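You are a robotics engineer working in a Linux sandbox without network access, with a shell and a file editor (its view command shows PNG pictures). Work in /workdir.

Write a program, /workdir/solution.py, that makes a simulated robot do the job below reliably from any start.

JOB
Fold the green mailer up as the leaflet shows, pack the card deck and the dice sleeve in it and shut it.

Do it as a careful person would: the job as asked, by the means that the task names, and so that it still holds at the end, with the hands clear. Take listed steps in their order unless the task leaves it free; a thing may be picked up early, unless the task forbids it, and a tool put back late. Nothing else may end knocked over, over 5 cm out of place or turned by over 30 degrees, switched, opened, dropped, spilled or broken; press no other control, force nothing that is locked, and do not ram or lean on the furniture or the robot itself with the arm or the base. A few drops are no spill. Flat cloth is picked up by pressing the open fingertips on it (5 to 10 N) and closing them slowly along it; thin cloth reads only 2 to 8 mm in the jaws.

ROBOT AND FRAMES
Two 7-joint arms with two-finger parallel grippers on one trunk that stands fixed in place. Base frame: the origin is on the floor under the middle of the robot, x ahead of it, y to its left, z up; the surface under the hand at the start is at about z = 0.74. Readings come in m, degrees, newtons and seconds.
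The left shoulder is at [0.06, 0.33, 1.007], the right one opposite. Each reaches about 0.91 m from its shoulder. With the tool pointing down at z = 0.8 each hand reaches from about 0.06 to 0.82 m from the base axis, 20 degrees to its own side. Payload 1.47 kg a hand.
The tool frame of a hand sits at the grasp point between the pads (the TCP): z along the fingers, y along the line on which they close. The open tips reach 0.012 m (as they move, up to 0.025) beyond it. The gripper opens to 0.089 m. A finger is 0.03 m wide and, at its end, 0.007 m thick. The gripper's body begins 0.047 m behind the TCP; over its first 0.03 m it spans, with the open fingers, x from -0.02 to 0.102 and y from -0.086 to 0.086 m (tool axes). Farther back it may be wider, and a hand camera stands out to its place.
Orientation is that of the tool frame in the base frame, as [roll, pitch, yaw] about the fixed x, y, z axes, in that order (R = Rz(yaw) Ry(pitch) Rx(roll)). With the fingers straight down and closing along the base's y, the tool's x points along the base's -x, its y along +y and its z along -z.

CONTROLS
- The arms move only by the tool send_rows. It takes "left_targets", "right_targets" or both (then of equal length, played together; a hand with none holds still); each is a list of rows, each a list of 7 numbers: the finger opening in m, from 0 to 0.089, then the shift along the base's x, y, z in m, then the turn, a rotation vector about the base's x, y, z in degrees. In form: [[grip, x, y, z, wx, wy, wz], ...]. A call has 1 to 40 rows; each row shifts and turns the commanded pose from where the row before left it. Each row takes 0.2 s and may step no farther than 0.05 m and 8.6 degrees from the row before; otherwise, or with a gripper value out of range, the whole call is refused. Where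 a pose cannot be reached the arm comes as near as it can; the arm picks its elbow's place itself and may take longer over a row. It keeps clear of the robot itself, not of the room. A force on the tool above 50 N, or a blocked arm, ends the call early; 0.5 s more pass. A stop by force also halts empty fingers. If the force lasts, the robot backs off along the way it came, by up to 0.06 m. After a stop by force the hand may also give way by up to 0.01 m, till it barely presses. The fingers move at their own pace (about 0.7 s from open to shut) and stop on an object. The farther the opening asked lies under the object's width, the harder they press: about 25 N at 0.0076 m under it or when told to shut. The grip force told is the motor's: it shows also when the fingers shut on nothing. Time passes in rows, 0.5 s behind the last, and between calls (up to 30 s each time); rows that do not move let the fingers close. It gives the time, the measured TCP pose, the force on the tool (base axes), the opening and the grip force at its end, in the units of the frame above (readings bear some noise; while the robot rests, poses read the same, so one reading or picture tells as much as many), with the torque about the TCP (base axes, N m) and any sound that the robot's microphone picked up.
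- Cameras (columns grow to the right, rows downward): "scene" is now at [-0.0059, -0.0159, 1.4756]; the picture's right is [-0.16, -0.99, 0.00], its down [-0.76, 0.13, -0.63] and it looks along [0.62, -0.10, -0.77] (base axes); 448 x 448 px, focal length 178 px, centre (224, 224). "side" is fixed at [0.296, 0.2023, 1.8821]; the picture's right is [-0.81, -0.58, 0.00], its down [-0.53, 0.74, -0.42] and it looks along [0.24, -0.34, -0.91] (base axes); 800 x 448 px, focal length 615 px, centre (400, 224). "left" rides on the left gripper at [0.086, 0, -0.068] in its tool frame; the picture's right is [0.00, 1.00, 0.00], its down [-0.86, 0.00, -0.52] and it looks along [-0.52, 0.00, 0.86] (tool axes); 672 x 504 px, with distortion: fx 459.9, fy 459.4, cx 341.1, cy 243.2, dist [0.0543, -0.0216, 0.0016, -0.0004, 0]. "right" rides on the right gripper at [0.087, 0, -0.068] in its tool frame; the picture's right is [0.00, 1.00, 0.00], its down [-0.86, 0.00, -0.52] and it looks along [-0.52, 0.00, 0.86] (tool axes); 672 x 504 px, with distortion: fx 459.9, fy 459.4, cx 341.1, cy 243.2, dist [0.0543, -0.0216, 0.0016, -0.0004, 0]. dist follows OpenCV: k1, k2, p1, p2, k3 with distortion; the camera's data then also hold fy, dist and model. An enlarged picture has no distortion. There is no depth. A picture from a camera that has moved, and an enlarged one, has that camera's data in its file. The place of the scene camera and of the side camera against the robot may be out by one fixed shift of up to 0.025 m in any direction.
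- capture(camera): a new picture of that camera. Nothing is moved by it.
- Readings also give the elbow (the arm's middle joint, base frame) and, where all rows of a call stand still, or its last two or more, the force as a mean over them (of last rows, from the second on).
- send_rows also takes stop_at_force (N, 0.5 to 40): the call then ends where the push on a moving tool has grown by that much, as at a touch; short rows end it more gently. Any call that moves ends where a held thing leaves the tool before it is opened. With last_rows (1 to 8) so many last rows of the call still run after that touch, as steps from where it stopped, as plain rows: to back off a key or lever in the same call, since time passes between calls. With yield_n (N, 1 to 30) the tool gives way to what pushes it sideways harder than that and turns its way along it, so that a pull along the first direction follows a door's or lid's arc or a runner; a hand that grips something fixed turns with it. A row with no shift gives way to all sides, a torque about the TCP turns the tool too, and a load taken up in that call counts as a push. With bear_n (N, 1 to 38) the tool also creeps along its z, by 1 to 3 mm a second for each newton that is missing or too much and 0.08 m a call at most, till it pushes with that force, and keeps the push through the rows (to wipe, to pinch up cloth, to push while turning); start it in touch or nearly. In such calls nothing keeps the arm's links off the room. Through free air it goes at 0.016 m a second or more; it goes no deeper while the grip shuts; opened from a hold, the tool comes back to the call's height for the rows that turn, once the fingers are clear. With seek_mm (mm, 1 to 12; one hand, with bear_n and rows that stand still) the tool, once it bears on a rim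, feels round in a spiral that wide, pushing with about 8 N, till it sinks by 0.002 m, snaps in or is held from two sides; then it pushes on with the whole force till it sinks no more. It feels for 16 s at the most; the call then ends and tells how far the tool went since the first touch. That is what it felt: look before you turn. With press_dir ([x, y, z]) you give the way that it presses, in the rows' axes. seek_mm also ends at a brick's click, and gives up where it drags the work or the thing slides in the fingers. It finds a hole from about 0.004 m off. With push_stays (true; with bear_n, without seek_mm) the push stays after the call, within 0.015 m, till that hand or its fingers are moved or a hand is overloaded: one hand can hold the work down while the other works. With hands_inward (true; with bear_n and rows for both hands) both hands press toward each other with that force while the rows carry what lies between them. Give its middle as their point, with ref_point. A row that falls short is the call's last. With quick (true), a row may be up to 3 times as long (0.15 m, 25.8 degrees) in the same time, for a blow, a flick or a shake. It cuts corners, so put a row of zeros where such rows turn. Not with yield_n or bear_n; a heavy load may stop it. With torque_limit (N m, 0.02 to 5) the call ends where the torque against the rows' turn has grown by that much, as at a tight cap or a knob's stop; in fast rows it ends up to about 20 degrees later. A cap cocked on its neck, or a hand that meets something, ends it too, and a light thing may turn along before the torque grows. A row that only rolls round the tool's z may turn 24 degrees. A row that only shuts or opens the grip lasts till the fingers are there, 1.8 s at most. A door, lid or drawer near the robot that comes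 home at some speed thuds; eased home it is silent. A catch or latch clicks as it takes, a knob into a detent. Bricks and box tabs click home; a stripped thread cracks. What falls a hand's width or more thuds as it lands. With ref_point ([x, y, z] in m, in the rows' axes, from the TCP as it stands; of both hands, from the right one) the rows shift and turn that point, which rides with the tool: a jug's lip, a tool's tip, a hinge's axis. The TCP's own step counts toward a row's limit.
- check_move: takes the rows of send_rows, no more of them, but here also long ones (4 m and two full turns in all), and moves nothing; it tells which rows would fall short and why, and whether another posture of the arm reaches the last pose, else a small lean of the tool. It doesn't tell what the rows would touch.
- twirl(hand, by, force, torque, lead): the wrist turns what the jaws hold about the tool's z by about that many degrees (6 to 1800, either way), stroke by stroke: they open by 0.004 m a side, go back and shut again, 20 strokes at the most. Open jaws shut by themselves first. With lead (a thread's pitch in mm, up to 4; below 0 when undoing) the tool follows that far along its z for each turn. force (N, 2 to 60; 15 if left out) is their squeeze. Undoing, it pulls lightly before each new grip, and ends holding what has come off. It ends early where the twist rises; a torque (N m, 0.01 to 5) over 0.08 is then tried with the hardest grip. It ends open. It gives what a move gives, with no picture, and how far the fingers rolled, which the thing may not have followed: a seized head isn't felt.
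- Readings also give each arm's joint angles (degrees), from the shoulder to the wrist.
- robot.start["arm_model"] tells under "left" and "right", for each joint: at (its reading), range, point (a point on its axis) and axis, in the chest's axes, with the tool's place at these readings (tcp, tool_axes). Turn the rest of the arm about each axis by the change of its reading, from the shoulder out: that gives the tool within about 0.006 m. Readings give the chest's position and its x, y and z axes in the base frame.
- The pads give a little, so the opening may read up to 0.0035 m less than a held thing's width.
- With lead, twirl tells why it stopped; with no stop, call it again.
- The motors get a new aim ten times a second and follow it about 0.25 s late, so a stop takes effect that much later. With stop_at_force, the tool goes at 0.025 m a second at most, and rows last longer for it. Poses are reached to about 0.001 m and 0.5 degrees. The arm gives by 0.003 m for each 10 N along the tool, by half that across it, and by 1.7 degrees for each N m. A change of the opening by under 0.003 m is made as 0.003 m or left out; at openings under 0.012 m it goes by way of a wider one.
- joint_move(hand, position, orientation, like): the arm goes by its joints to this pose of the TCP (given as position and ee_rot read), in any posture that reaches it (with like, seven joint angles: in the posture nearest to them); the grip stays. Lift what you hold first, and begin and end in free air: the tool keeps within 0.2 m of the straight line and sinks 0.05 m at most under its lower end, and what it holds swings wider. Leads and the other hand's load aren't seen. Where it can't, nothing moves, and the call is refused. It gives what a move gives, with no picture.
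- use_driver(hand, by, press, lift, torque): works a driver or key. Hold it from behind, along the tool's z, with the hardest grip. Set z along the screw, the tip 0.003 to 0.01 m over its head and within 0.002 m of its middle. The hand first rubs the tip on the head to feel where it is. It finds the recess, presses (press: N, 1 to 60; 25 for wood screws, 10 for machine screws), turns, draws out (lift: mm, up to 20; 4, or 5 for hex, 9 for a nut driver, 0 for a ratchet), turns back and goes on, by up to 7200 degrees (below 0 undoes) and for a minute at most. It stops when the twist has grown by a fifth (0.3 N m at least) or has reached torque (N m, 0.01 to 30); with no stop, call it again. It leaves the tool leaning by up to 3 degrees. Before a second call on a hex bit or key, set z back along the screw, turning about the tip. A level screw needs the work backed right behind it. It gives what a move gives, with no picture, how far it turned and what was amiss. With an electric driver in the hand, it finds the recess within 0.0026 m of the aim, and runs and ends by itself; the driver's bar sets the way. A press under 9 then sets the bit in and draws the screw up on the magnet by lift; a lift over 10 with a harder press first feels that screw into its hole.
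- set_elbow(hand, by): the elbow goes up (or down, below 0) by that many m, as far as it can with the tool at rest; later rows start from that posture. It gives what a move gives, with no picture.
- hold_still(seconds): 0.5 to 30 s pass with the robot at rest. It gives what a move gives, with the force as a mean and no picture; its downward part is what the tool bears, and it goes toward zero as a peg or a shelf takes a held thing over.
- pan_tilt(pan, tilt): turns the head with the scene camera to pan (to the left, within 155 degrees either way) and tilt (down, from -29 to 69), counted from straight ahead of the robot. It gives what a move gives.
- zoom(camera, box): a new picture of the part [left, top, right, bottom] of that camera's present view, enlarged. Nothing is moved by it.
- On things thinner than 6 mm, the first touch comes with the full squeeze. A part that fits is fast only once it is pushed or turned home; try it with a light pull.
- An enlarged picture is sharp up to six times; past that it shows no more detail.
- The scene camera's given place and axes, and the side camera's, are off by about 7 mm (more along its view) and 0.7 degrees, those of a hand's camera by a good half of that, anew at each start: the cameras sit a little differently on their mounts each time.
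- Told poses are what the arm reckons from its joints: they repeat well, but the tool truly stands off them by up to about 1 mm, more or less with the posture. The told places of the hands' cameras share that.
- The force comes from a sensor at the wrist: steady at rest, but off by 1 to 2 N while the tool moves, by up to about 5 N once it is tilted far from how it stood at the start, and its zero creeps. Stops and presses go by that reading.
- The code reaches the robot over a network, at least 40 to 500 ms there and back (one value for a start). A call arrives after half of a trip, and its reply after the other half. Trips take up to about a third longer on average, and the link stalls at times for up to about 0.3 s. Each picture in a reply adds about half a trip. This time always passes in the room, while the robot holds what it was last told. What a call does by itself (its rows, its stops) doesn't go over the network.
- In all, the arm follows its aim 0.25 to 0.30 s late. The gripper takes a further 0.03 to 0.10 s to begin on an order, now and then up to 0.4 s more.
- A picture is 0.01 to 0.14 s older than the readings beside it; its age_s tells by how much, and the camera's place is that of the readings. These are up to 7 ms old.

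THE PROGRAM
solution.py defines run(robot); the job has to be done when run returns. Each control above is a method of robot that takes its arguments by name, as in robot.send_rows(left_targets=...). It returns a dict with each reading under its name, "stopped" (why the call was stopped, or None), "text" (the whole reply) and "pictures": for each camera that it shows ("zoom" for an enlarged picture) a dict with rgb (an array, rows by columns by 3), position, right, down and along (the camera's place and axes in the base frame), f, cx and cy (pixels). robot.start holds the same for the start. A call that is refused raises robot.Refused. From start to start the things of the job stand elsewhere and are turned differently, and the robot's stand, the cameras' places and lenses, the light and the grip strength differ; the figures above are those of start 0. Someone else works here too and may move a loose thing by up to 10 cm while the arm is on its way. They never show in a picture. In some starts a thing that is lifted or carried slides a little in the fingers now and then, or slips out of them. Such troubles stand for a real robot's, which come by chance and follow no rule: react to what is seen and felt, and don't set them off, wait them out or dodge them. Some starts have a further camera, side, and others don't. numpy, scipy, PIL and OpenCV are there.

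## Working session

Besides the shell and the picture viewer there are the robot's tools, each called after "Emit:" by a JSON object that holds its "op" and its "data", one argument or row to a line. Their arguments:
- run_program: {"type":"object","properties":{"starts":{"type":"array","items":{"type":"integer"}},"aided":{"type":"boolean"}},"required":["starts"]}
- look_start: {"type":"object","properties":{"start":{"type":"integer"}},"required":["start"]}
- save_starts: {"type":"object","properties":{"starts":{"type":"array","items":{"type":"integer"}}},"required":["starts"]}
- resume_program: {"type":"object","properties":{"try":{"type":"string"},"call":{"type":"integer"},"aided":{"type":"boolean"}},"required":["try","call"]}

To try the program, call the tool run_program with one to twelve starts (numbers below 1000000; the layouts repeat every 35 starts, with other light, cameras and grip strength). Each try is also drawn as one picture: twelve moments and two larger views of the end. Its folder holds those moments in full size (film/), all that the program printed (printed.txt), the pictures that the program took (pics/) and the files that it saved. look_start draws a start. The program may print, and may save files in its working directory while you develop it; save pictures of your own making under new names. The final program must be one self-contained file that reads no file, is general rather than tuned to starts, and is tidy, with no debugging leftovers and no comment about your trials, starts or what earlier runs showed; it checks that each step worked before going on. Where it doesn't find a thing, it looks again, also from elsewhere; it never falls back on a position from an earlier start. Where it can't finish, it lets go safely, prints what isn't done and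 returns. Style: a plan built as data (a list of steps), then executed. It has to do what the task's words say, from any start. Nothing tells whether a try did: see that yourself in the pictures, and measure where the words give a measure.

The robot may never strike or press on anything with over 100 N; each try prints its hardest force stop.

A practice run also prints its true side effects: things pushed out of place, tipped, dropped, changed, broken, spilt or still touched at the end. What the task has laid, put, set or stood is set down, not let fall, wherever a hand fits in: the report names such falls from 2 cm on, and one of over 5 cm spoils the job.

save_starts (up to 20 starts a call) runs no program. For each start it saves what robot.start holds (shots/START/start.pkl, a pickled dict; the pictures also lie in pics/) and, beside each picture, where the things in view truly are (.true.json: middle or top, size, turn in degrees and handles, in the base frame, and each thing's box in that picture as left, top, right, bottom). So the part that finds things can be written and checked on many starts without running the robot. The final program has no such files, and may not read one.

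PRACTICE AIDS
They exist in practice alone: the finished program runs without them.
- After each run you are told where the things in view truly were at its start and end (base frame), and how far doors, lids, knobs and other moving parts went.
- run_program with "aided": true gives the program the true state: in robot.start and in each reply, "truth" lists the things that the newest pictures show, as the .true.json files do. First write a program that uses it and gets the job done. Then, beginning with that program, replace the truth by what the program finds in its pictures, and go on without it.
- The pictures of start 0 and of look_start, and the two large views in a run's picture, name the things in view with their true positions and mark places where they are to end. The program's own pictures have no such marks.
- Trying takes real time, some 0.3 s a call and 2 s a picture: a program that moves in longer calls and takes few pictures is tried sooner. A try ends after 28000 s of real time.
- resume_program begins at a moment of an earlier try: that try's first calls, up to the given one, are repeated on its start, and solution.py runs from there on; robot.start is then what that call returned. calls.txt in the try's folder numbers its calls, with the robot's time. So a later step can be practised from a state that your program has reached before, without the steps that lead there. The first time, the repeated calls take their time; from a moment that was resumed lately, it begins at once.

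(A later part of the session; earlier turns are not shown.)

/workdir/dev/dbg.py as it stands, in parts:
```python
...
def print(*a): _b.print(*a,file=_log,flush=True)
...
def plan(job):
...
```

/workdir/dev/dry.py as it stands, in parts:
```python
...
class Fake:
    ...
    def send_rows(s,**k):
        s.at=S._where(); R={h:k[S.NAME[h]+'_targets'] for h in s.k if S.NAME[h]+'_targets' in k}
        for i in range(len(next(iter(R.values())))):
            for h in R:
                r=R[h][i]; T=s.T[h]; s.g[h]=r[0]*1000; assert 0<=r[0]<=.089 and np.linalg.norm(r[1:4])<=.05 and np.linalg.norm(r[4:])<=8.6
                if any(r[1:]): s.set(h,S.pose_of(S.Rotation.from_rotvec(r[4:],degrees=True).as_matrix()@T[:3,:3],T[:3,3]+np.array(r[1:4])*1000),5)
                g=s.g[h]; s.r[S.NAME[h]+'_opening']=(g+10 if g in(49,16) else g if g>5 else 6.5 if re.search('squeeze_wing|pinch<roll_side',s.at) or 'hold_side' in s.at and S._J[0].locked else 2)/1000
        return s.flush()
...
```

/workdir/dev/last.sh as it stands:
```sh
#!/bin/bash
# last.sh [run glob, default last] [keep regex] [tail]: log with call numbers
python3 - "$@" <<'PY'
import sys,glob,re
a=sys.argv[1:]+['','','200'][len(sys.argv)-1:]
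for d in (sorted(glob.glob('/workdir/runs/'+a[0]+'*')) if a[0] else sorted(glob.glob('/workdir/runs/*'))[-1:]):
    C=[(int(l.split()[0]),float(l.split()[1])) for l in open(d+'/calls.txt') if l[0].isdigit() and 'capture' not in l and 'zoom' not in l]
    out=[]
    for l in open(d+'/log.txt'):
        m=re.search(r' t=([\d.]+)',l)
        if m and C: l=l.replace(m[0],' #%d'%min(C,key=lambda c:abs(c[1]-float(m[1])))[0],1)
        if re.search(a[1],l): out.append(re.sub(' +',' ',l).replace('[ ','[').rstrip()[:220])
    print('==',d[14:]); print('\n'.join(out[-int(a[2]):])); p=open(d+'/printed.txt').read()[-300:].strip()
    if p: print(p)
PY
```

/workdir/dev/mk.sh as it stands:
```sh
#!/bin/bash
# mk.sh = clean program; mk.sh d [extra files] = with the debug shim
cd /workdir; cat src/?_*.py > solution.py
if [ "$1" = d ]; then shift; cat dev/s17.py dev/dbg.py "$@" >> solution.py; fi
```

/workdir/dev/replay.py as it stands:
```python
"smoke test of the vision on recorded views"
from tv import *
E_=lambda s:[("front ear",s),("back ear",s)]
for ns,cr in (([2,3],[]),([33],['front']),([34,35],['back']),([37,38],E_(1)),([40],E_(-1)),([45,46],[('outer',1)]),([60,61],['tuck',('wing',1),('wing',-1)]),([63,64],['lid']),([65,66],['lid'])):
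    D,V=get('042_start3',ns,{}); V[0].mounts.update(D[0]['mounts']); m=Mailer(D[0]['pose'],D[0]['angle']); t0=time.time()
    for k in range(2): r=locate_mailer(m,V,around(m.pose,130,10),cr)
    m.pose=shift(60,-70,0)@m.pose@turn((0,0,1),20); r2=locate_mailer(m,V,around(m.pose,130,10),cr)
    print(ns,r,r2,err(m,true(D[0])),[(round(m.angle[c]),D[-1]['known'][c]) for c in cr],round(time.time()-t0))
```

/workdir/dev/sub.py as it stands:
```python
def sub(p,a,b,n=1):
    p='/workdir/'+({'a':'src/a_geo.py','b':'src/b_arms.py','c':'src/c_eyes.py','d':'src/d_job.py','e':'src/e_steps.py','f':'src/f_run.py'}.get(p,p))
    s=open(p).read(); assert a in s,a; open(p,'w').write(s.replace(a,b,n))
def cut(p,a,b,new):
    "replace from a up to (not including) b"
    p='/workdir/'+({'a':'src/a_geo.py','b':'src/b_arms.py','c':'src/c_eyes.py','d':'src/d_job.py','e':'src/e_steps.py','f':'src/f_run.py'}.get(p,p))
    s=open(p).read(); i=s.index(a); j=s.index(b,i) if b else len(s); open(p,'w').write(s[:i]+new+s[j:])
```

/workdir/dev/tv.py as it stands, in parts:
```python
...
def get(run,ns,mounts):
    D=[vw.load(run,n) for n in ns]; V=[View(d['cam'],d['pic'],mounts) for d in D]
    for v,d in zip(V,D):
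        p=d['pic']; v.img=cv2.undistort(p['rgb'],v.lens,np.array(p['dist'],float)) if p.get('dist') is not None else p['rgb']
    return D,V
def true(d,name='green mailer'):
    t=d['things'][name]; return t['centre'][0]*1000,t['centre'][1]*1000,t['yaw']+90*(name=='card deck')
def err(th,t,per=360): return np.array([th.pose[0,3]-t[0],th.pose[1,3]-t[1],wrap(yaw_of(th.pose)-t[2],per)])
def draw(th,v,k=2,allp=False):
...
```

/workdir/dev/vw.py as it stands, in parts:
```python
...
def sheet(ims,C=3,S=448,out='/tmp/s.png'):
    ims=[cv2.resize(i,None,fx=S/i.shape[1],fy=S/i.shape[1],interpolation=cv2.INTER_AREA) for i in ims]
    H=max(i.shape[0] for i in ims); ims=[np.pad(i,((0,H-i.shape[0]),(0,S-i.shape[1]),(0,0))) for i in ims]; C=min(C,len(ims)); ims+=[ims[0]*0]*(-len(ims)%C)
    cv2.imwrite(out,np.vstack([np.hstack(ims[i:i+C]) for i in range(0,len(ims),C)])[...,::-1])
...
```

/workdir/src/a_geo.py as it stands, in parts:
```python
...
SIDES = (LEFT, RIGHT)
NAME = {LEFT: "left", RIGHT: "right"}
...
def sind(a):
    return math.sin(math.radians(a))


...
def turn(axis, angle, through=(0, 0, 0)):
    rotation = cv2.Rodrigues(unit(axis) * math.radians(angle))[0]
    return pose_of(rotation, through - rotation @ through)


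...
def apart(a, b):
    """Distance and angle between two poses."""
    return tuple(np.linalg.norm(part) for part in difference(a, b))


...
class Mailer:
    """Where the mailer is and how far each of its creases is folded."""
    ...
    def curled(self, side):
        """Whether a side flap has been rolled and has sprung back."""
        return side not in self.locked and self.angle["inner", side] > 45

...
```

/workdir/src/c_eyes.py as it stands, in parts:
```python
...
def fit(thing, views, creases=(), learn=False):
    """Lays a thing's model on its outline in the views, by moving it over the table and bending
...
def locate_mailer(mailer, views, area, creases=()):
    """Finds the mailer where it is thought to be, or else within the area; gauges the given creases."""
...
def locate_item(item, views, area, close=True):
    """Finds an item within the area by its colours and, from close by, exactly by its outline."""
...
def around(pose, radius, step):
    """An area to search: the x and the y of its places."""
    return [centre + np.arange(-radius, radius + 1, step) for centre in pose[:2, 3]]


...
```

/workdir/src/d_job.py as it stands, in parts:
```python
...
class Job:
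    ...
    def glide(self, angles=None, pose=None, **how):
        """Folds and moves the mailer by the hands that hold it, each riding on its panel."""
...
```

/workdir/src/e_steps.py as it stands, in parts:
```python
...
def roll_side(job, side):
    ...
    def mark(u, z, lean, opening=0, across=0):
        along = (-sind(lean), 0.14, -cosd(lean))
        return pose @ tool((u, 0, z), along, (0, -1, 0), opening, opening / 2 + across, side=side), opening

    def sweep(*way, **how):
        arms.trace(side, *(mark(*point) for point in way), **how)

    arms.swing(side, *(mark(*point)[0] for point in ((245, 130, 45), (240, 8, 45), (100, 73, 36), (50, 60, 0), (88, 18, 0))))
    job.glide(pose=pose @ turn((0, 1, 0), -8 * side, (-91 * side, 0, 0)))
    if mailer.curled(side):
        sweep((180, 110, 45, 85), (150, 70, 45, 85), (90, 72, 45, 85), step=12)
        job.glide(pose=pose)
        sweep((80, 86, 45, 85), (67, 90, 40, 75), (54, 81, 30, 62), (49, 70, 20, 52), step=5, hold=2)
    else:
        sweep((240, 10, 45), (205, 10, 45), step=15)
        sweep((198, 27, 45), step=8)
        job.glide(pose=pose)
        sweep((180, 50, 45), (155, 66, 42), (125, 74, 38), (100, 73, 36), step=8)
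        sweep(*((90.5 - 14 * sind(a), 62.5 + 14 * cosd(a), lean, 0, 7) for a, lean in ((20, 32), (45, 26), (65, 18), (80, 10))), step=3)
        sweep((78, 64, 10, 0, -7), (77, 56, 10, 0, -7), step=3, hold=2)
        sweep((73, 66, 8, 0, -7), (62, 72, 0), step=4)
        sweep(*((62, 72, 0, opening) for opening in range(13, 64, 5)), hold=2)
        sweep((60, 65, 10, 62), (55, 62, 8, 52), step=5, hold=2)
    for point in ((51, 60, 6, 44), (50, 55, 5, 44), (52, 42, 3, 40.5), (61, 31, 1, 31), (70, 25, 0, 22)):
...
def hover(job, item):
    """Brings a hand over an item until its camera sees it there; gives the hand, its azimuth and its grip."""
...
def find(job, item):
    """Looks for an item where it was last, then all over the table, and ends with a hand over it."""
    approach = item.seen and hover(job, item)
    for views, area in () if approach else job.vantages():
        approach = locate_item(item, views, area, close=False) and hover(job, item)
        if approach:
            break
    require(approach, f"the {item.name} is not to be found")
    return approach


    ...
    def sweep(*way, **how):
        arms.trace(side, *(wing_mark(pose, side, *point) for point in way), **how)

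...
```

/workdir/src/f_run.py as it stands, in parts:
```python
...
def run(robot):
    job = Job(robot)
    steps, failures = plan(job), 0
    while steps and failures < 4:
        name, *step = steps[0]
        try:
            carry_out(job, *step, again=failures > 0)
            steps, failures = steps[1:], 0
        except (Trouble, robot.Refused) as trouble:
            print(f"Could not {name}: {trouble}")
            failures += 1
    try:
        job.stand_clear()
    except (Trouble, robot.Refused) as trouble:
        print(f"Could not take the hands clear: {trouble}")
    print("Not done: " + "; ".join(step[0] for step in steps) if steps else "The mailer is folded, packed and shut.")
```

```bash
cd /workdir; cat > /tmp/ed.py <<'E'
from sub import *
sub('e','''        approach = locate_item(item, views, area, close=False) and hover(job, item)
''','''        if locate_item(item, views, area, close=False):
            beside_tray = not job.mailer.locked or apart(item.pose, job.mailer.pose)[0] > 100
            approach = beside_tray and hover(job, item)
''')
E
dev/py /tmp/ed.py; dev/mk.sh; cat > /tmp/t.py <<'E'
from tv import *
ims=[]
for run,ns,s in(('048_start11',[50,51],-1),('048_start11',[56,57],-1),('044_start12',[50,51],1),('044_start12',[54,55],1),('044_start12',[61,62],1),('044_start12',[46,47],1)):
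    D,V=get(run,ns,{}); V[0].mounts.update(D[0]['mounts']); m=Mailer(D[0]['pose'],D[0]['angle'])
    for p in('outer','ridge','inner'): m.angle[p,s]=0
    if s<0: m.locked={1}
    t0=time.time(); r=locate_mailer(m,V,around(m.pose,130,10),[('outer',s)]); K=D[-1]['known']
    print(r,[d['cam'] for d in D],err(m,true(D[0])),round(fit(m,V),2),[round(m.angle[p,s]) for p in('outer','inner')],[K.get((p,s)) for p in('outer','ridge','inner')],round(time.time()-t0)); ims+=[draw(m,V[[v.camera for v in V].index(NAME[s])] if NAME[s] in [v.camera for v in V] else V[0],1,True)]
vw.sheet(ims,3,450)
E
dev/py /tmp/t.py
```

```text
True ['left', 'right'] [ 0.19 -0.39  0.01] 0.91 [51, 99] [50.0, 54.3, 42.8] 1
True ['left', 'right'] [ 0.22 -0.65 -0.53] 0.9 [45, 148] [43.8, 66.0, 20.7] 1
True ['left', 'right'] [-0.22  0.49  0.38] 0.95 [53, 104] [51.1, 36.1, 69.9] 1
True ['left', 'right'] [-0.89 -0.26  0.03] 0.94 [22, 110] [18.6, 41.5, 69.5] 1Traceback (most recent call last):
  File "/tmp/t.py", line 4, in <module>
    D,V=get(run,ns,{}); V[0].mounts.update(D[0]['mounts']); m=Mailer(D[0]['pose'],D[0]['angle'])
        ~~~^^^^^^^^^^^
  File "/workdir/dev/tv.py", line 9, in get
    D=[vw.load(run,n) for n in ns]; V=[View(d['cam'],d['pic'],mounts) for d in D]
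       ~~~~~~~^^^^^^^
  File "/workdir/dev/vw.py", line 4, in load
    d=pickle.load(open(glob.glob(f'/workdir/runs/{run}*')[0]+f'/view{n:03d}.pkl','rb')); d['pic']['rgb']=cv2.imdecode(d['jpg'],1); return d
                  ~~~~^^^^^^^^^^^^^^^^^^^^^^^^^^^^^^^^^^^^^^^^^^^^^^^^^^^^^^^^^^^^^^^^
FileNotFoundError: [Errno 2] No such file or directory: '/workdir/runs/044_start12/view061.pkl'
```

View /tmp/s.png

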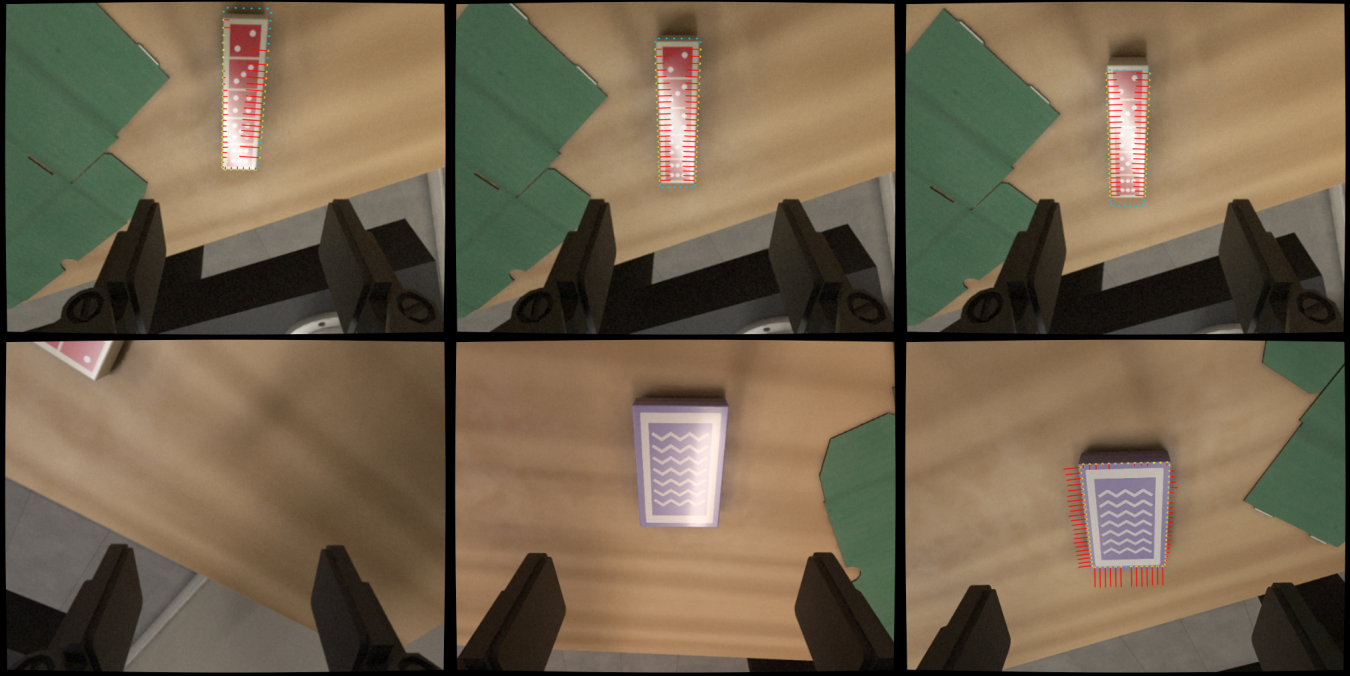

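```bash
cd /workdir; cat > /tmp/ed.py <<'E'
from sub import *
sub('f','''    steps, failures = plan(job), 0
''','''    steps, failures = plan(job), 0
    mishaps = (Trouble, robot.Refused, ValueError, cv2.error)
''')
sub('f','except (Trouble, robot.Refused) as','except mishaps as',2)
sub('dev/replay.py',"m=Mailer(D[0]['pose'],D[0]['angle']);","m=Mailer(D[0]['pose'],D[0]['angle']); m.locked={s for s in SIDES if m.angle['ridge',s]};")
E
dev/py /tmp/ed.py; dev/mk.sh; dev/py dev/replay.py; dev/mk.sh d; python3 dev/dry.py 330 500,0,-90 520,300,20 520,-300,20 2>&1 | grep -E '!!|Could|Trace|Error|STEP 1[1-5]|mailer is|Not done' | cut -c1-200 | head -20
cat > dev/x_again.py <<'E'
_co0=carry_out; _AG=[1]
def carry_out(job,*a,again):
    again=again or bool(_AG); _AG.clear(); return _co0(job,*a,again=again)
E
(cat dev/x_again.py; echo '_END=11') > /tmp/x.py; ls runs/048_start11/state10*; sed -n '1,3p;344,347p' runs/048_start11/calls.txt | cut -c1-100; cat > dev/res.sh <<'E'
#!/bin/bash
# res.sh RUN STEP[_CALL] [extra]: debug build that resumes at that step; prints the call
cd /workdir; st=${2%_*}; f=$(ls runs/$1*/state$(printf %02d $st)_$([ "$st" = "$2" ] && echo '*' || echo ${2#*_}).pkl | sort -t_ -k3 -n | head -1)
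echo "_RES=($st,_p.loads(_64.b64decode('$(base64 -w0 $f)')))" > /tmp/res.py; dev/mk.sh d /tmp/res.py $3; echo $f
E
dev/res.sh 048_start11 10_345 /tmp/x.py
```

```text
[2, 3] True True [-1.12 -0.66  0.37] [] 4
[33] True True [-0.32  1.77 -0.03] [(80, 79.6)] 1
[34, 35] True True [ 0.45  0.46 -0.11] [(77, 75.8)] 3
[37, 38] True True [0.61 0.81 0.22] [(94, 91.3), (84, 83.8)] 3
[40] True True [0.3  0.14 0.5 ] [(90, 90.1), (88, 84.2)] 2
[45, 46] True True [0.8  0.59 0.05] [(90, 89.6)] 3
[60, 61] True True [0.6  0.39 0.35] [(82, 83.2), (102, 103.6), (98, 98.9)] 3
[63, 64] True True [-0.04  0.47 -0.05] [(90, 91.1)] 3
[65, 66] True True [ 0.59  0.13 -0.05] [(83, 83.8)] 3
Traceback (most recent call last):
AttributeError: 'Job' object has no attribute 'locked'
runs/048_start11/state10_305.pkl
runs/048_start11/state10_366.pkl
runs/048_start11/state10_409.pkl
1 1.2 s pan_tilt
2 6.5 s joint_move
3 7.6 s send_rows
344 659.3 s send_rows
345 661.1 s send_rows
346 664.3 s send_rows
347 666.0 s send_rows
ls: cannot access 'runs/048_start11*/state10_345.pkl': No such file or directory
```

```bash
cd /workdir; grep -n 'locked' dev/dry.py dev/dbg.py | cut -c1-160; sed -i 's/\]\.locked/].mailer.locked/; s/job\.locked/job.mailer.locked/; s/J\.locked/J.mailer.locked/' dev/dry.py; dev/mk.sh d; python3 dev/dry.py 330 500,0,-90 520,300,20 520,-300,20 2>&1 | grep -E '!!|Could|Trace|Error|STEP 1[1-5]|mailer is|Not done' | cut -c1-200 | head -20; dev/res.sh 048_start11 10_366 /tmp/x.py
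```

```text
dev/dry.py:60:                g=s.g[h]; s.r[S.NAME[h]+'_opening']=(g+10 if g in(49,16) else g if g>5 else 6.5 if re.search('squeeze_wing|pinch<roll_side',s.at) 
dev/dbg.py:116:    return dict(job={k:v for k,v in job.__dict__.items() if k not in('arms','eyes','mailer','deck','dice','holds','sight','sighted')},holds=dict(
dev/dbg.py:124:        if 'locked' in st['job']: job.mailer.locked=st['job']['locked']
runs/048_start11/state10_366.pkl
```

```bash
cd /workdir; sed -n 60p dev/dry.py | cut -c150-400; dev/mk.sh d; python3 dev/dry.py 330 500,0,-90 520,300,20 520,-300,20 2>&1 | tail -12 | cut -c1-200;  grep -E 'STEP|Could|mailer is|Not done' log.txt | tail -5; dev/res.sh 048_start11 10_366 /tmp/x.py
```

```text
'hold_side' in s.at and S._J[0].mailer.locked else 2)/1000
runs/048_start11/state10_366.pklgrep: log.txt: No such file or directory
```

Emit:
{"op": "resume_program", "data": {
  "try": "048_start11",
  "call": 366,
  "aided": true
}}

```text
start 11: the program ran to its end; ended at 994 s after 174 calls; force stops 0; side effects: none; picture: runs/050_start11/film.png
truly, at the start (base frame, m): green mailer middle [0.416, -0.086, 0.741], turned -73.0 degrees; card deck middle [0.527, 0.232, 0.749], turned -32.0 degrees; green mailer inside top [0.42, -0.085, 0.742], turned -73.0 degrees; dice sleeve middle [0.403, -0.35, 0.751], turned 155.0 degrees; green mailer right inner wall middle [0.472, -0.266, 0.741], turned to 0.0 degrees (shut 90.0, open 0.0); green mailer right wall top middle [0.462, -0.234, 0.741], turned to 0.0 degrees (shut 90.0, open 0.0); green mailer right outer wall middle [0.452, -0.202, 0.741], turned to -0.0 degrees (shut 90.0, open 0.0); green mailer right front ear middle [0.37, -0.217, 0.741], turned to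 -0.0 degrees (shut 90.0, open 0.0); green mailer right back ear middle [0.528, -0.168, 0.741], turned to 0.0 degrees (shut 90.0, open 0.0); green mailer left wall top middle [0.37, 0.063, 0.741], turned to 0.0 degrees (shut 90.0, open 0.0); green mailer left outer wall middle [0.38, 0.031, 0.741], turned to -0.0 degrees (shut 90.0, open 0.0); green mailer left inner wall middle [0.361, 0.094, 0.741], turned to 0.0 degrees (shut 90.0, open 0.0); green mailer left back ear middle [0.462, 0.046, 0.741], turned to 0.0 degrees (shut 90.0, open 0.0); green mailer front wall middle [0.336, -0.111, 0.741], turned to 0.0 degrees (shut 90.0, open 0.0); green mailer left front ear middle [0.304, -0.003, 0.741], turned to -0.0 degrees (shut 90.0, open 0.0); green mailer right lid wing middle [0.609, -0.137, 0.741], turned to 0.0 degrees (shut 90.0, open 0.0)
truly, at the end (base frame, m): green mailer middle [0.513, 0.07, 0.741], turned -114.0 degrees; card deck middle [0.471, 0.411, 0.749], turned -32.0 degrees; green mailer inside top [0.517, 0.068, 0.742], turned -114.0 degrees; dice sleeve middle [0.455, -0.403, 0.751], turned 155.0 degrees; green mailer right lid wing middle [0.521, -0.049, 0.856], turned to 0.0 degrees (shut 90.0, open 0.0); green mailer tuck flap middle [0.566, 0.046, 0.936], turned to -0.0 degrees (shut 90.0, open 0.0); green mailer left inner wall middle [0.559, 0.174, 0.816], turned to 73.8 degrees (shut 90.0, open 0.0); green mailer left lid wing middle [0.607, 0.144, 0.856], turned to 1.1 degrees (shut 90.0, open 0.0); green mailer left wall top middle [0.567, 0.19, 0.791], turned to 5.9 degrees (shut 90.0, open 0.0); green mailer right wall top middle [0.477, -0.011, 0.803], turned to 90.1 degrees (shut 90.0, open 0.0); green mailer lid middle [0.564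, 0.047, 0.855], turned to -1.3 degrees (shut 90.0, open 0.0); green mailer right back ear middle [0.504, -0.023, 0.771], turned to 89.5 degrees (shut 90.0, open 0.0); green mailer left front ear middle [0.522, 0.162, 0.77], turned to 91.5 degrees (shut 90.0, open 0.0); green mailer left outer wall middle [0.558, 0.171, 0.765], turned to 50.2 degrees (shut 90.0, open 0.0); green mailer right outer wall middle [0.476, -0.013, 0.772], turned to 89.6 degrees (shut 90.0, open 0.0); green mailer right inner wall middle [0.478, -0.009, 0.773], turned to 90.3 degrees (shut 90.0, open 0.0)
truly, parts that move: green mailer right inner wall turns from 90 (shut) to 0 (open) degrees: 0 at the start, 0 to 106.5 on the way, 90.3 at the end; green mailer right wall top turns from 90 (shut) to 0 (open) degrees: 0 at the start, 0 to 104 on the way, 90.1 at the end; green mailer right outer wall turns from 90 (shut) to 0 (open) degrees: -0 at the start, -0 to 90.4 on the way, 89.6 at the end; green mailer right front ear turns from 90 (shut) to 0 (open) degrees: -0 at the start, -9.2 to 165.1 on the way, 89.5 at the end; green mailer right back ear turns from 90 (shut) to 0 (open) degrees: 0 at the start, -34.9 to 154.3 on the way, 89.5 at the end; green mailer left wall top turns from 90 (shut) to 0 (open) degrees: 0 at the start, -23.4 to 103.9 on the way, 5.9 at the end; green mailer left outer wall turns from 90 (shut) to 0 (open) degrees: -0 at the start, -0 to 90.4 on the way, 50.2 at the end; green mailer left inner wall turns from 90 (shut) to 0 (open) degrees: 0 at the start, 0 to 125.3 on the way, 73.8 at the end
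```

```bash
cd /workdir; dev/last.sh 050 '' 200 | head -60 | cut -c1-190; head -30 dev/dry.py | cut -c1-220
```

```text
== 050_start11
 look v2 q=0.92 err=1.0,-0.3,-0.0 fr=92/91 ba=90/88 oL=52/51
STEP 10 roll_side call=372
swing:388<hold_side<roll_side:986 #374 |r e=0,0,1 F=-1,0,0 g=88.7 dbox=-1,0,0,0 iL=43
hold_side<roll_side:986 #376 |r e=0,0,0 F=-1,0,0 g=32.0 dbox=-1,0,0,0 iL=43
hold_side<roll_side:986 #377 |r e=0,0,0 F=-1,0,0 g=32.0 dbox=-1,0,0,0 beL=86
pinch:645<hold_side<roll_side:986 #378 |r e=0,0,0 F=-1,0,0 g=22.0 dbox=-1,0,0,0 beL=86
pinch:645<hold_side<roll_side:986 #379 |r e=0,0,0 F=-1,0,0 g=14.0 dbox=-1,0,0,0 beL=86
pinch:646<hold_side<roll_side:986 #380 |r e=0,0,0 F=-1,0,0 g=6.5 dbox=-1,0,0,0 beL=86
 look roll_side:987 v4 q=0.98 err=1.4,0.3,-0.1 fr=90/91 ba=90/88
swing<roll_side:998 #383 |l e=0,0,0 F=0,-1,1 g=88.7 dbox=-1,-0,0,0 rL=54
glide<roll_side:999 #384 |r e=0,0,0 F=0,0,2 g=6.5 dbox=-1,1,-0,0 rL=54 iL=43
roll_side:1001 #385 |l e=0,0,0 F=0,0,1 g=84.8 dbox=-1,1,-0,0 rL=54 iL=43
glide<roll_side:1002 #386 |r e=0,-1,0 F=-2,-1,0 g=6.5 dbox=-1,-0,0,0 rL=54 oL=63 iL=43 beL=87
roll_side:1003 #387 |l e=1,2,-1 F=2,2,0 g=59.6 dbox=-1,-1,1,0 iL=114 rL=-11 oL=73
roll_side:1015 #388 |l e=0,0,-1 F=1,-2,-1 g=59.2 dbox=-1,1,3,0 iL=112 oL=78
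roll_side:1015 #389 |l e=0,0,0 F=2,-1,0 g=59.2 dbox=-1,-0,1,0 iL=112 oL=79
roll_side:1015 #390 |l e=2,1,8 F=-4,2,17 g=59.2 dbox=-0,-0,0,0 iL=112 rL=4 oL=78
Could not roll in the left side wall: the side flap is in the fingers' way
relieve<stand_clear:734 #391 |l e=0,0,0 F=0,-2,1 g=59.2 dbox=-1,-0,0,0 iL=112 rL=3 oL=78
stand_clear:736 #392 |l e=0,0,0 F=0,-1,1 g=78.8 dbox=-1,-0,0,0 iL=65 rL=13 oL=68
stand_clear:737 #393 |l e=-1,0,0 F=0,-1,1 g=78.8 dbox=-1,-0,0,0 iL=65 rL=13
relieve<stand_clear:734 #394 |r e=0,0,0 F=-1,0,1 g=6.5 dbox=-1,-0,0,0 iL=65 rL=13
stand_clear:736 #395 |r e=0,0,0 F=-1,0,0 g=26.5 dbox=-1,-0,0,0 iL=65 rL=13
stand_clear:737 #396 |r e=-1,0,-1 F=-1,0,0 g=26.5 dbox=-1,-0,0,0 iL=65 rL=13 beL=86
 look v6 q=0.92 err=1.0,-0.1,-0.3 fr=91/91 ba=90/88 oL=51/50
STEP 10 roll_side call=406
swing:388<hold_side<roll_side:986 #408 |r e=0,0,0 F=-1,0,0 g=88.7 dbox=-1,0,0,0 iL=65
hold_side<roll_side:986 #410 |r e=0,0,0 F=-1,-1,0 g=32.0 dbox=-1,0,0,0 beL=86
hold_side<roll_side:986 #411 |r e=1,-1,-1 F=-1,0,0 g=32.0 dbox=-1,0,0,0 beL=86
pinch:645<hold_side<roll_side:986 #412 |r e=1,-1,-1 F=-1,0,0 g=22.0 dbox=-1,0,0,0 beL=86
pinch:645<hold_side<roll_side:986 #413 |r e=1,-1,-1 F=0,0,0 g=14.0 dbox=-1,0,0,0 beL=86
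pinch:646<hold_side<roll_side:986 #414 |r e=1,-1,-1 F=-1,0,0 g=6.5 dbox=0,0,0,0 beL=86
 look roll_side:987 v8 q=0.99 err=0.6,-0.0,-0.6 fr=90/91 ba=90/88
swing<roll_side:998 #417 |l e=0,0,0 F=0,0,1 g=88.7 dbox=-1,0,0,1 rL=13 iL=65
glide<roll_side:999 #418 |r e=0,0,0 F=-1,0,0 g=6.5 dbox=-1,1,-0,1 rL=13 iL=65
roll_side:1001 #419 |l e=0,0,0 F=0,0,1 g=84.8 dbox=-1,-0,-0,1 rL=15 iL=65
glide<roll_side:1002 #420 |r e=0,0,0 F=-1,-1,0 g=6.5 dbox=-1,0,0,1 rL=20 oL=79 iL=65
roll_side:1003 #421 |l e=0,0,0 F=1,1,0 g=60.8 dbox=-2,-1,1,1 iL=112 rL=-21 oL=75
roll_side:1015 #422 |l e=0,-1,-1 F=2,-2,-1 g=60.8 dbox=-2,1,3,1 iL=102 oL=77
roll_side:1015 #423 |l e=0,-1,0 F=2,-2,0 g=61.2 dbox=-2,0,1,1 iL=101 oL=78
roll_side:1015 #424 |l e=3,3,6 F=-1,4,14 g=60.8 dbox=-2,-1,0,1 iL=102 rL=7 oL=75
Could not roll in the left side wall: the side flap is in the fingers' way
relieve<stand_clear:734 #425 |l e=1,0,0 F=1,0,3 g=60.8 dbox=-2,0,0,1 iL=102 rL=7 oL=75
stand_clear:736 #426 |l e=0,0,0 F=0,-1,1 g=80.5 dbox=-1,0,0,1 iL=65 rL=9 oL=67
stand_clear:737 #427 |l e=0,-1,0 F=0,-1,1 g=80.5 dbox=-1,0,0,1 iL=65 rL=9
relieve<stand_clear:734 #428 |r e=0,0,0 F=-1,0,0 g=6.5 dbox=-2,0,0,1 iL=65 rL=9
stand_clear:736 #429 |r e=0,0,0 F=-1,0,0 g=26.5 dbox=-1,0,0,1 iL=65 rL=9
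stand_clear:737 #430 |r e=0,0,0 F=-1,-1,0 g=26.5 dbox=-1,0,0,1 iL=65 rL=9 beL=86
 look v10 q=0.93 err=0.4,-0.1,-0.7 fr=91/91 ba=90/88 oL=51/50
STEP 10 roll_side call=439
swing:388<hold_side<roll_side:986 #441 |r e=0,0,1 F=0,0,0 g=88.7 dbox=-0,0,0,1 iL=65
hold_side<roll_side:986 #443 |r e=0,0,0 F=-1,-1,0 g=32.4 dbox=-0,0,0,1 beL=86
hold_side<roll_side:986 #444 |r e=-1,0,0 F=-1,-1,0 g=32.4 dbox=-0,0,0,1 beL=86
pinch:645<hold_side<roll_side:986 #445 |r e=-1,0,0 F=-1,-1,0 g=21.2 dbox=-0,0,0,1 beL=86
pinch:645<hold_side<roll_side:986 #446 |r e=-1,0,0 F=-1,0,0 g=13.1 dbox=-0,0,0,1 beL=86
pinch:646<hold_side<roll_side:986 #447 |r e=-1,0,0 F=-1,0,0 g=6.5 dbox=-0,0,0,-0 beL=86
 look roll_side:987 v12 q=0.99 err=1.3,0.3,0.0 fr=90/91 ba=90/88
swing<roll_side:998 #450 |l e=-1,1,0 F=0,-1,1 g=80.5 dbox=-1,-0,0,-0 iL=65 rL=9
glide<roll_side:999 #451 |r e=0,1,0 F=0,0,0 g=6.5 dbox=0,1,-0,-0 rL=9 iL=65
"dry run of solution.py (debug build): kinematics + clearance. usage: dry.py edge bx,by,yaw deckx,y,yaw dicex,y,yaw"
import sys,pickle,numpy as np,os,cv2,re
os.chdir('/tmp'); sys.path[:0]=['/workdir','/workdir/dev']
import solution as S, geo
from scipy.spatial import cKDTree
S.print=lambda *a: print(*a) if '!!' in str(a) or 'not ' in str(a).lower() else None
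st=pickle.load(open('/workdir/shots/17/start.pkl','rb')); a=sys.argv[1:]+['330','474,-71,-90','562,214,132','578,-350,0'][len(sys.argv)-1:]
EDGE=float(a[0]); PAN=os.environ.get('PAN')
class Fake:
    Refused=ZeroDivisionError; edge=EDGE; box=eval(a[1]); items=[eval(a[2]),eval(a[3])]
    def __init__(s):
        s.start=st; s.r=dict(st); s.k={h:S.Kinematics(st,h) for h in S.SIDES}; s.q={h:np.radians(st[S.NAME[h]+'_joint angles']) for h in s.k}; s.bad={}; s.g={h:89 for h in s.k}
        s.T={h:s.k[h].forward(s.q[h][None])[0][0] for h in s.k}; s.W={}; s.r['text']='click click'; s.r['pictures']={c:dict(rgb=np.zeros((2,2,3),np.uint8)) for c in('left','right','scene')}; s.drags=0
    def fake(s,job):
        if sys._getframe(2).f_code.co_name=='drag_to_edge':
            s.drags+=1
            if s.drags==2: job.mailer.pose=S.on_table(EDGE+76,0,-90)
    def set(s,h,T,it):
        q,_=s.k[h].solve(T,s.q[h][None],it); F,P,_=s.k[h].forward(q); q=q[0]; e=np.linalg.norm((F[0]-T)[:3,3]); s.q[h]=q; n=S.NAME[h]; c=n[0]
        s.r[n+'_position']=list(T[:3,3]/1000); s.r[n+'_ee_rot']=list(S.Rotation.from_matrix(T[:3,:3]).as_euler('xyz',degrees=True)); s.T[h]=T; s.r[n+'_force']=[0,0,12]
        Q=np.degrees(q); m=np.minimum(Q-np.degrees(s.k[h].limits[:,0]),np.degrees(s.k[h].limits[:,1])-Q)
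        if e>2: s.note(c+':IKERR',-e)
        if m.min()<5: s.note(f'{c}:J{m.argmin()+1}lim',m.min())
        if Q[3]<32: s.note(c+':J4straight',Q[3])
        p,lab=geo.samples(s.g[h]); w=S.apply(T,p); P=P[0]; arm=np.vstack([np.linspace(P[3],P[4],8),np.linspace(P[4],P[6],3)]); s.W[h]=(w,lab,arm)
        t=np.hypot(np.maximum(EDGE-w[:,0],0),np.maximum(w[:,2]-740,0)); t=np.where(t==0,-np.minimum(w[:,0]-EDGE,740-w[:,2]),t); t[np.char.startswith(lab,'pad')]+=12; t[np.char.startswith(lab,'bak')]+=8
        if t.min()<4: s.note(f'{c}:{lab[t.argmin()]}/table',t.min())
        t=np.where((w[:,2]<970)&(abs(w[:,1])<330),EDGE+455+(w[:,2]-740)*.3-w[:,0],1e3)
        if t.min()<10: s.note(f'{c}:{lab[t.argmin()]}/leaflet',t.min())
        d=np.hypot(arm[:,0],arm[:,1]).min()-95
```

```bash
cd /workdir; cat > /tmp/ed.py <<'E'
from sub import *
cut('e','    job.glide(pose=pose @ turn((0, 1, 0), -8 * side','        sweep((240, 10, 45), (205','''    if mailer.curled(side):
        height = np.clip(62 * sind(mailer.angle["outer", side]) + 14, 42, 68)
        sweep((190, 110, 45, 44), (160, height, 45, 44), step=15)
        sweep((104, height, 45, 44), (94, 67, 45, 44), (82, 68, 36, 44), (71, 66, 26, 44), (60, 63, 15, 44), step=5)
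    else:
        job.glide(pose=pose @ turn((0, 1, 0), -8 * side, (-91 * side, 0, 0)))
''')
E
dev/py /tmp/ed.py; dev/mk.sh d; python3 dev/dry.py 330 500,0,-90 520,300,20 520,-300,20 2>&1 | tail; grep -E 'STEP|Could|mailer is|Not done' /tmp/log.txt | tail -3; dev/res.sh 048_start11 10_366 /tmp/x.py
```

```text
runs/048_start11/state10_366.pkl
```

Emit:
{"op": "resume_program", "data": {
  "try": "048_start11",
  "call": 366,
  "aided": true
}}

```text
start 11: the program ran to its end; ended at 781 s after 47 calls; force stops 0; side effects: none; picture: runs/051_start11/film.png
truly, at the start (base frame, m): green mailer middle [0.416, -0.086, 0.741], turned -73.0 degrees; card deck middle [0.527, 0.232, 0.749], turned -32.0 degrees; green mailer inside top [0.42, -0.085, 0.742], turned -73.0 degrees; dice sleeve middle [0.403, -0.35, 0.751], turned 155.0 degrees; green mailer right inner wall middle [0.472, -0.266, 0.741], turned to 0.0 degrees (shut 90.0, open 0.0); green mailer right wall top middle [0.462, -0.234, 0.741], turned to 0.0 degrees (shut 90.0, open 0.0); green mailer right outer wall middle [0.452, -0.202, 0.741], turned to -0.0 degrees (shut 90.0, open 0.0); green mailer right front ear middle [0.37, -0.217, 0.741], turned to -0.0 degrees (shut 90.0, open 0.0); green mailer right back ear middle [0.528, -0.168, 0.741], turned to 0.0 degrees (shut 90.0, open 0.0); green mailer left wall top middle [0.37, 0.063, 0.741], turned to 0.0 degrees (shut 90.0, open 0.0); green mailer left outer wall middle [0.38, 0.031, 0.741], turned to -0.0 degrees (shut 90.0, open 0.0); green mailer left inner wall middle [0.361, 0.094, 0.741], turned to 0.0 degrees (shut 90.0, open 0.0); green mailer left back ear middle [0.462, 0.046, 0.741], turned to 0.0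 degrees (shut 90.0, open 0.0); green mailer front wall middle [0.336, -0.111, 0.741], turned to 0.0 degrees (shut 90.0, open 0.0); green mailer left front ear middle [0.304, -0.003, 0.741], turned to -0.0 degrees (shut 90.0, open 0.0); green mailer right lid wing middle [0.609, -0.137, 0.741], turned to 0.0 degrees (shut 90.0, open 0.0)
truly, at the end (base frame, m): green mailer middle [0.511, 0.07, 0.741], turned -113.0 degrees; card deck middle [0.471, 0.411, 0.749], turned -32.0 degrees; green mailer inside top [0.514, 0.069, 0.742], turned -113.0 degrees; dice sleeve middle [0.455, -0.403, 0.751], turned 155.0 degrees; green mailer right lid wing middle [0.521, -0.049, 0.856], turned to 0.0 degrees (shut 90.0, open 0.0); green mailer tuck flap middle [0.563, 0.048, 0.936], turned to -0.0 degrees (shut 90.0, open 0.0); green mailer left lid wing middle [0.603, 0.146, 0.856], turned to 1.1 degrees (shut 90.0, open 0.0); green mailer left wall top middle [0.545, 0.152, 0.803], turned to 88.4 degrees (shut 90.0, open 0.0); green mailer right wall top middle [0.476, -0.012, 0.803], turned to 90.2 degrees (shut 90.0, open 0.0); green mailer lid middle [0.562, 0.049, 0.855], turned to -0.2 degrees (shut 90.0, open 0.0); green mailer right back ear middle [0.504, -0.023, 0.771], turned to 89.5 degrees (shut 90.0, open 0.0); green mailer left front ear middle [0.518, 0.163, 0.77], turned to 89.5 degrees (shut 90.0, open 0.0); green mailer left outer wall middle [0.546, 0.154, 0.772], turned to 89.6 degrees (shut 90.0, open 0.0); green mailer right outer wall middle [0.475, -0.014, 0.772], turned to 89.6 degrees (shut 90.0, open 0.0); green mailer left inner wall middle [0.544, 0.15, 0.773], turned to 92.0 degrees (shut 90.0, open 0.0); green mailer right inner wall middle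 [0.477, -0.009, 0.773], turned to 90.2 degrees (shut 90.0, open 0.0)
truly, parts that move: green mailer right inner wall turns from 90 (shut) to 0 (open) degrees: 0 at the start, 0 to 90.7 on the way, 90.2 at the end; green mailer right wall top turns from 90 (shut) to 0 (open) degrees: 0 at the start, 0 to 90.7 on the way, 90.2 at the end; green mailer right outer wall turns from 90 (shut) to 0 (open) degrees: -0 at the start, -0 to 90.4 on the way, 89.6 at the end; green mailer right front ear turns from 90 (shut) to 0 (open) degrees: -0 at the start, -0 to -0 on the way, -0 at the end; green mailer right back ear turns from 90 (shut) to 0 (open) degrees: 0 at the start, 0 to 90 on the way, 89.5 at the end; green mailer left wall top turns from 90 (shut) to 0 (open) degrees: 0 at the start, 0 to 90.1 on the way, 88.4 at the end; green mailer left outer wall turns from 90 (shut) to 0 (open) degrees: -0 at the start, -0 to 89.9 on the way, 89.6 at the end; green mailer left inner wall turns from 90 (shut) to 0 (open) degrees: 0 at the start, 0 to 106.7 on the way, 92 at the end
```

```bash
cd /workdir; dev/last.sh 051 'roll_side:|look|Could' 200 | grep -v '^pinch\|^hold' | head -50 | cut -c1-170
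```

```text
== 051_start11
 look v2 q=0.91 err=0.9,-0.3,0.0 fr=91/91 ba=90/88 oL=52/51
swing:388<hold_side<roll_side:986 #374 |r e=0,1,1 F=-1,0,0 g=88.7 dbox=-1,0,0,-0 iL=43
 look roll_side:987 v4 q=0.97 err=1.2,-0.3,-0.0 fr=89/91 ba=90/88
swing<roll_side:998 #383 |l e=0,0,0 F=0,-1,1 g=88.7 dbox=-1,0,0,0 rL=54 iL=43
roll_side:1001 #384 |l e=0,0,1 F=0,-1,1 g=43.6 dbox=-1,0,0,0 rL=54 iL=43 oL=51 beL=86
roll_side:1002 #385 |l e=1,0,0 F=0,-1,1 g=43.6 dbox=-1,0,0,0 rL=61 iL=48 oL=77
roll_side:1015 #386 |l e=1,0,0 F=0,0,1 g=43.6 dbox=-1,-1,0,0 rL=59 iL=47 oL=86
roll_side:1015 #387 |l e=1,0,1 F=0,-1,1 g=43.6 dbox=-1,0,0,0 rL=62 iL=48 oL=87
roll_side:1015 #388 |l e=1,0,1 F=0,-1,1 g=40.9 dbox=-1,0,0,0 rL=72 iL=55 oL=87
roll_side:1015 #389 |l e=1,0,0 F=0,-1,1 g=30.8 dbox=-1,0,0,0 rL=82 iL=63
roll_side:1015 #390 |l e=0,0,1 F=0,-1,1 g=21.2 dbox=-1,0,0,0 iL=70
roll_side:1017 #391 |l e=1,0,-1 F=1,0,-2 g=10.1 dbox=-0,1,5,0 rL=76 iL=98
roll_side:1018 #392 |l e=1,0,-1 F=1,0,-5 g=6.8 dbox=1,1,6,0 rL=74 iL=107
roll_side:1023 #394 |l e=2,0,4 F=-1,0,8 g=6.5 dbox=-0,0,0,0 rL=75 iL=105
roll_side:1023 #395 |l e=2,0,9 F=-7,1,18 g=6.5 dbox=1,0,0,0 rL=76 iL=104
roll_side:1023 #396 |l e=3,0,12 F=-8,1,24 g=6.5 dbox=1,-1,0,0 !! heard: click, click
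relieve<roll_side:1024 #397 |l e=1,0,0 F=-3,0,2 g=6.8 dbox=1,-1,0,-1
roll_side:1025 #398 |l e=1,0,0 F=0,-1,1 g=19.6 dbox=-0,0,0,0
roll_side:1027 #399 |l e=1,0,0 F=0,-1,1 g=19.6 dbox=-0,0,0,0
roll_side:1032 #400 |l e=0,0,0 F=0,-1,1 g=19.6 dbox=-0,0,0,0
roll_side:1033 #401 |l e=1,-2,-1 F=0,-1,0 g=19.6 dbox=-0,0,0,0
 look v6 q=0.92 err=0.4,0.1,-0.2 fr=91/91 ba=90/89 oL=90/90
```

```bash
cd /workdir; dev/mk.sh d
```

```text
(no output)
```

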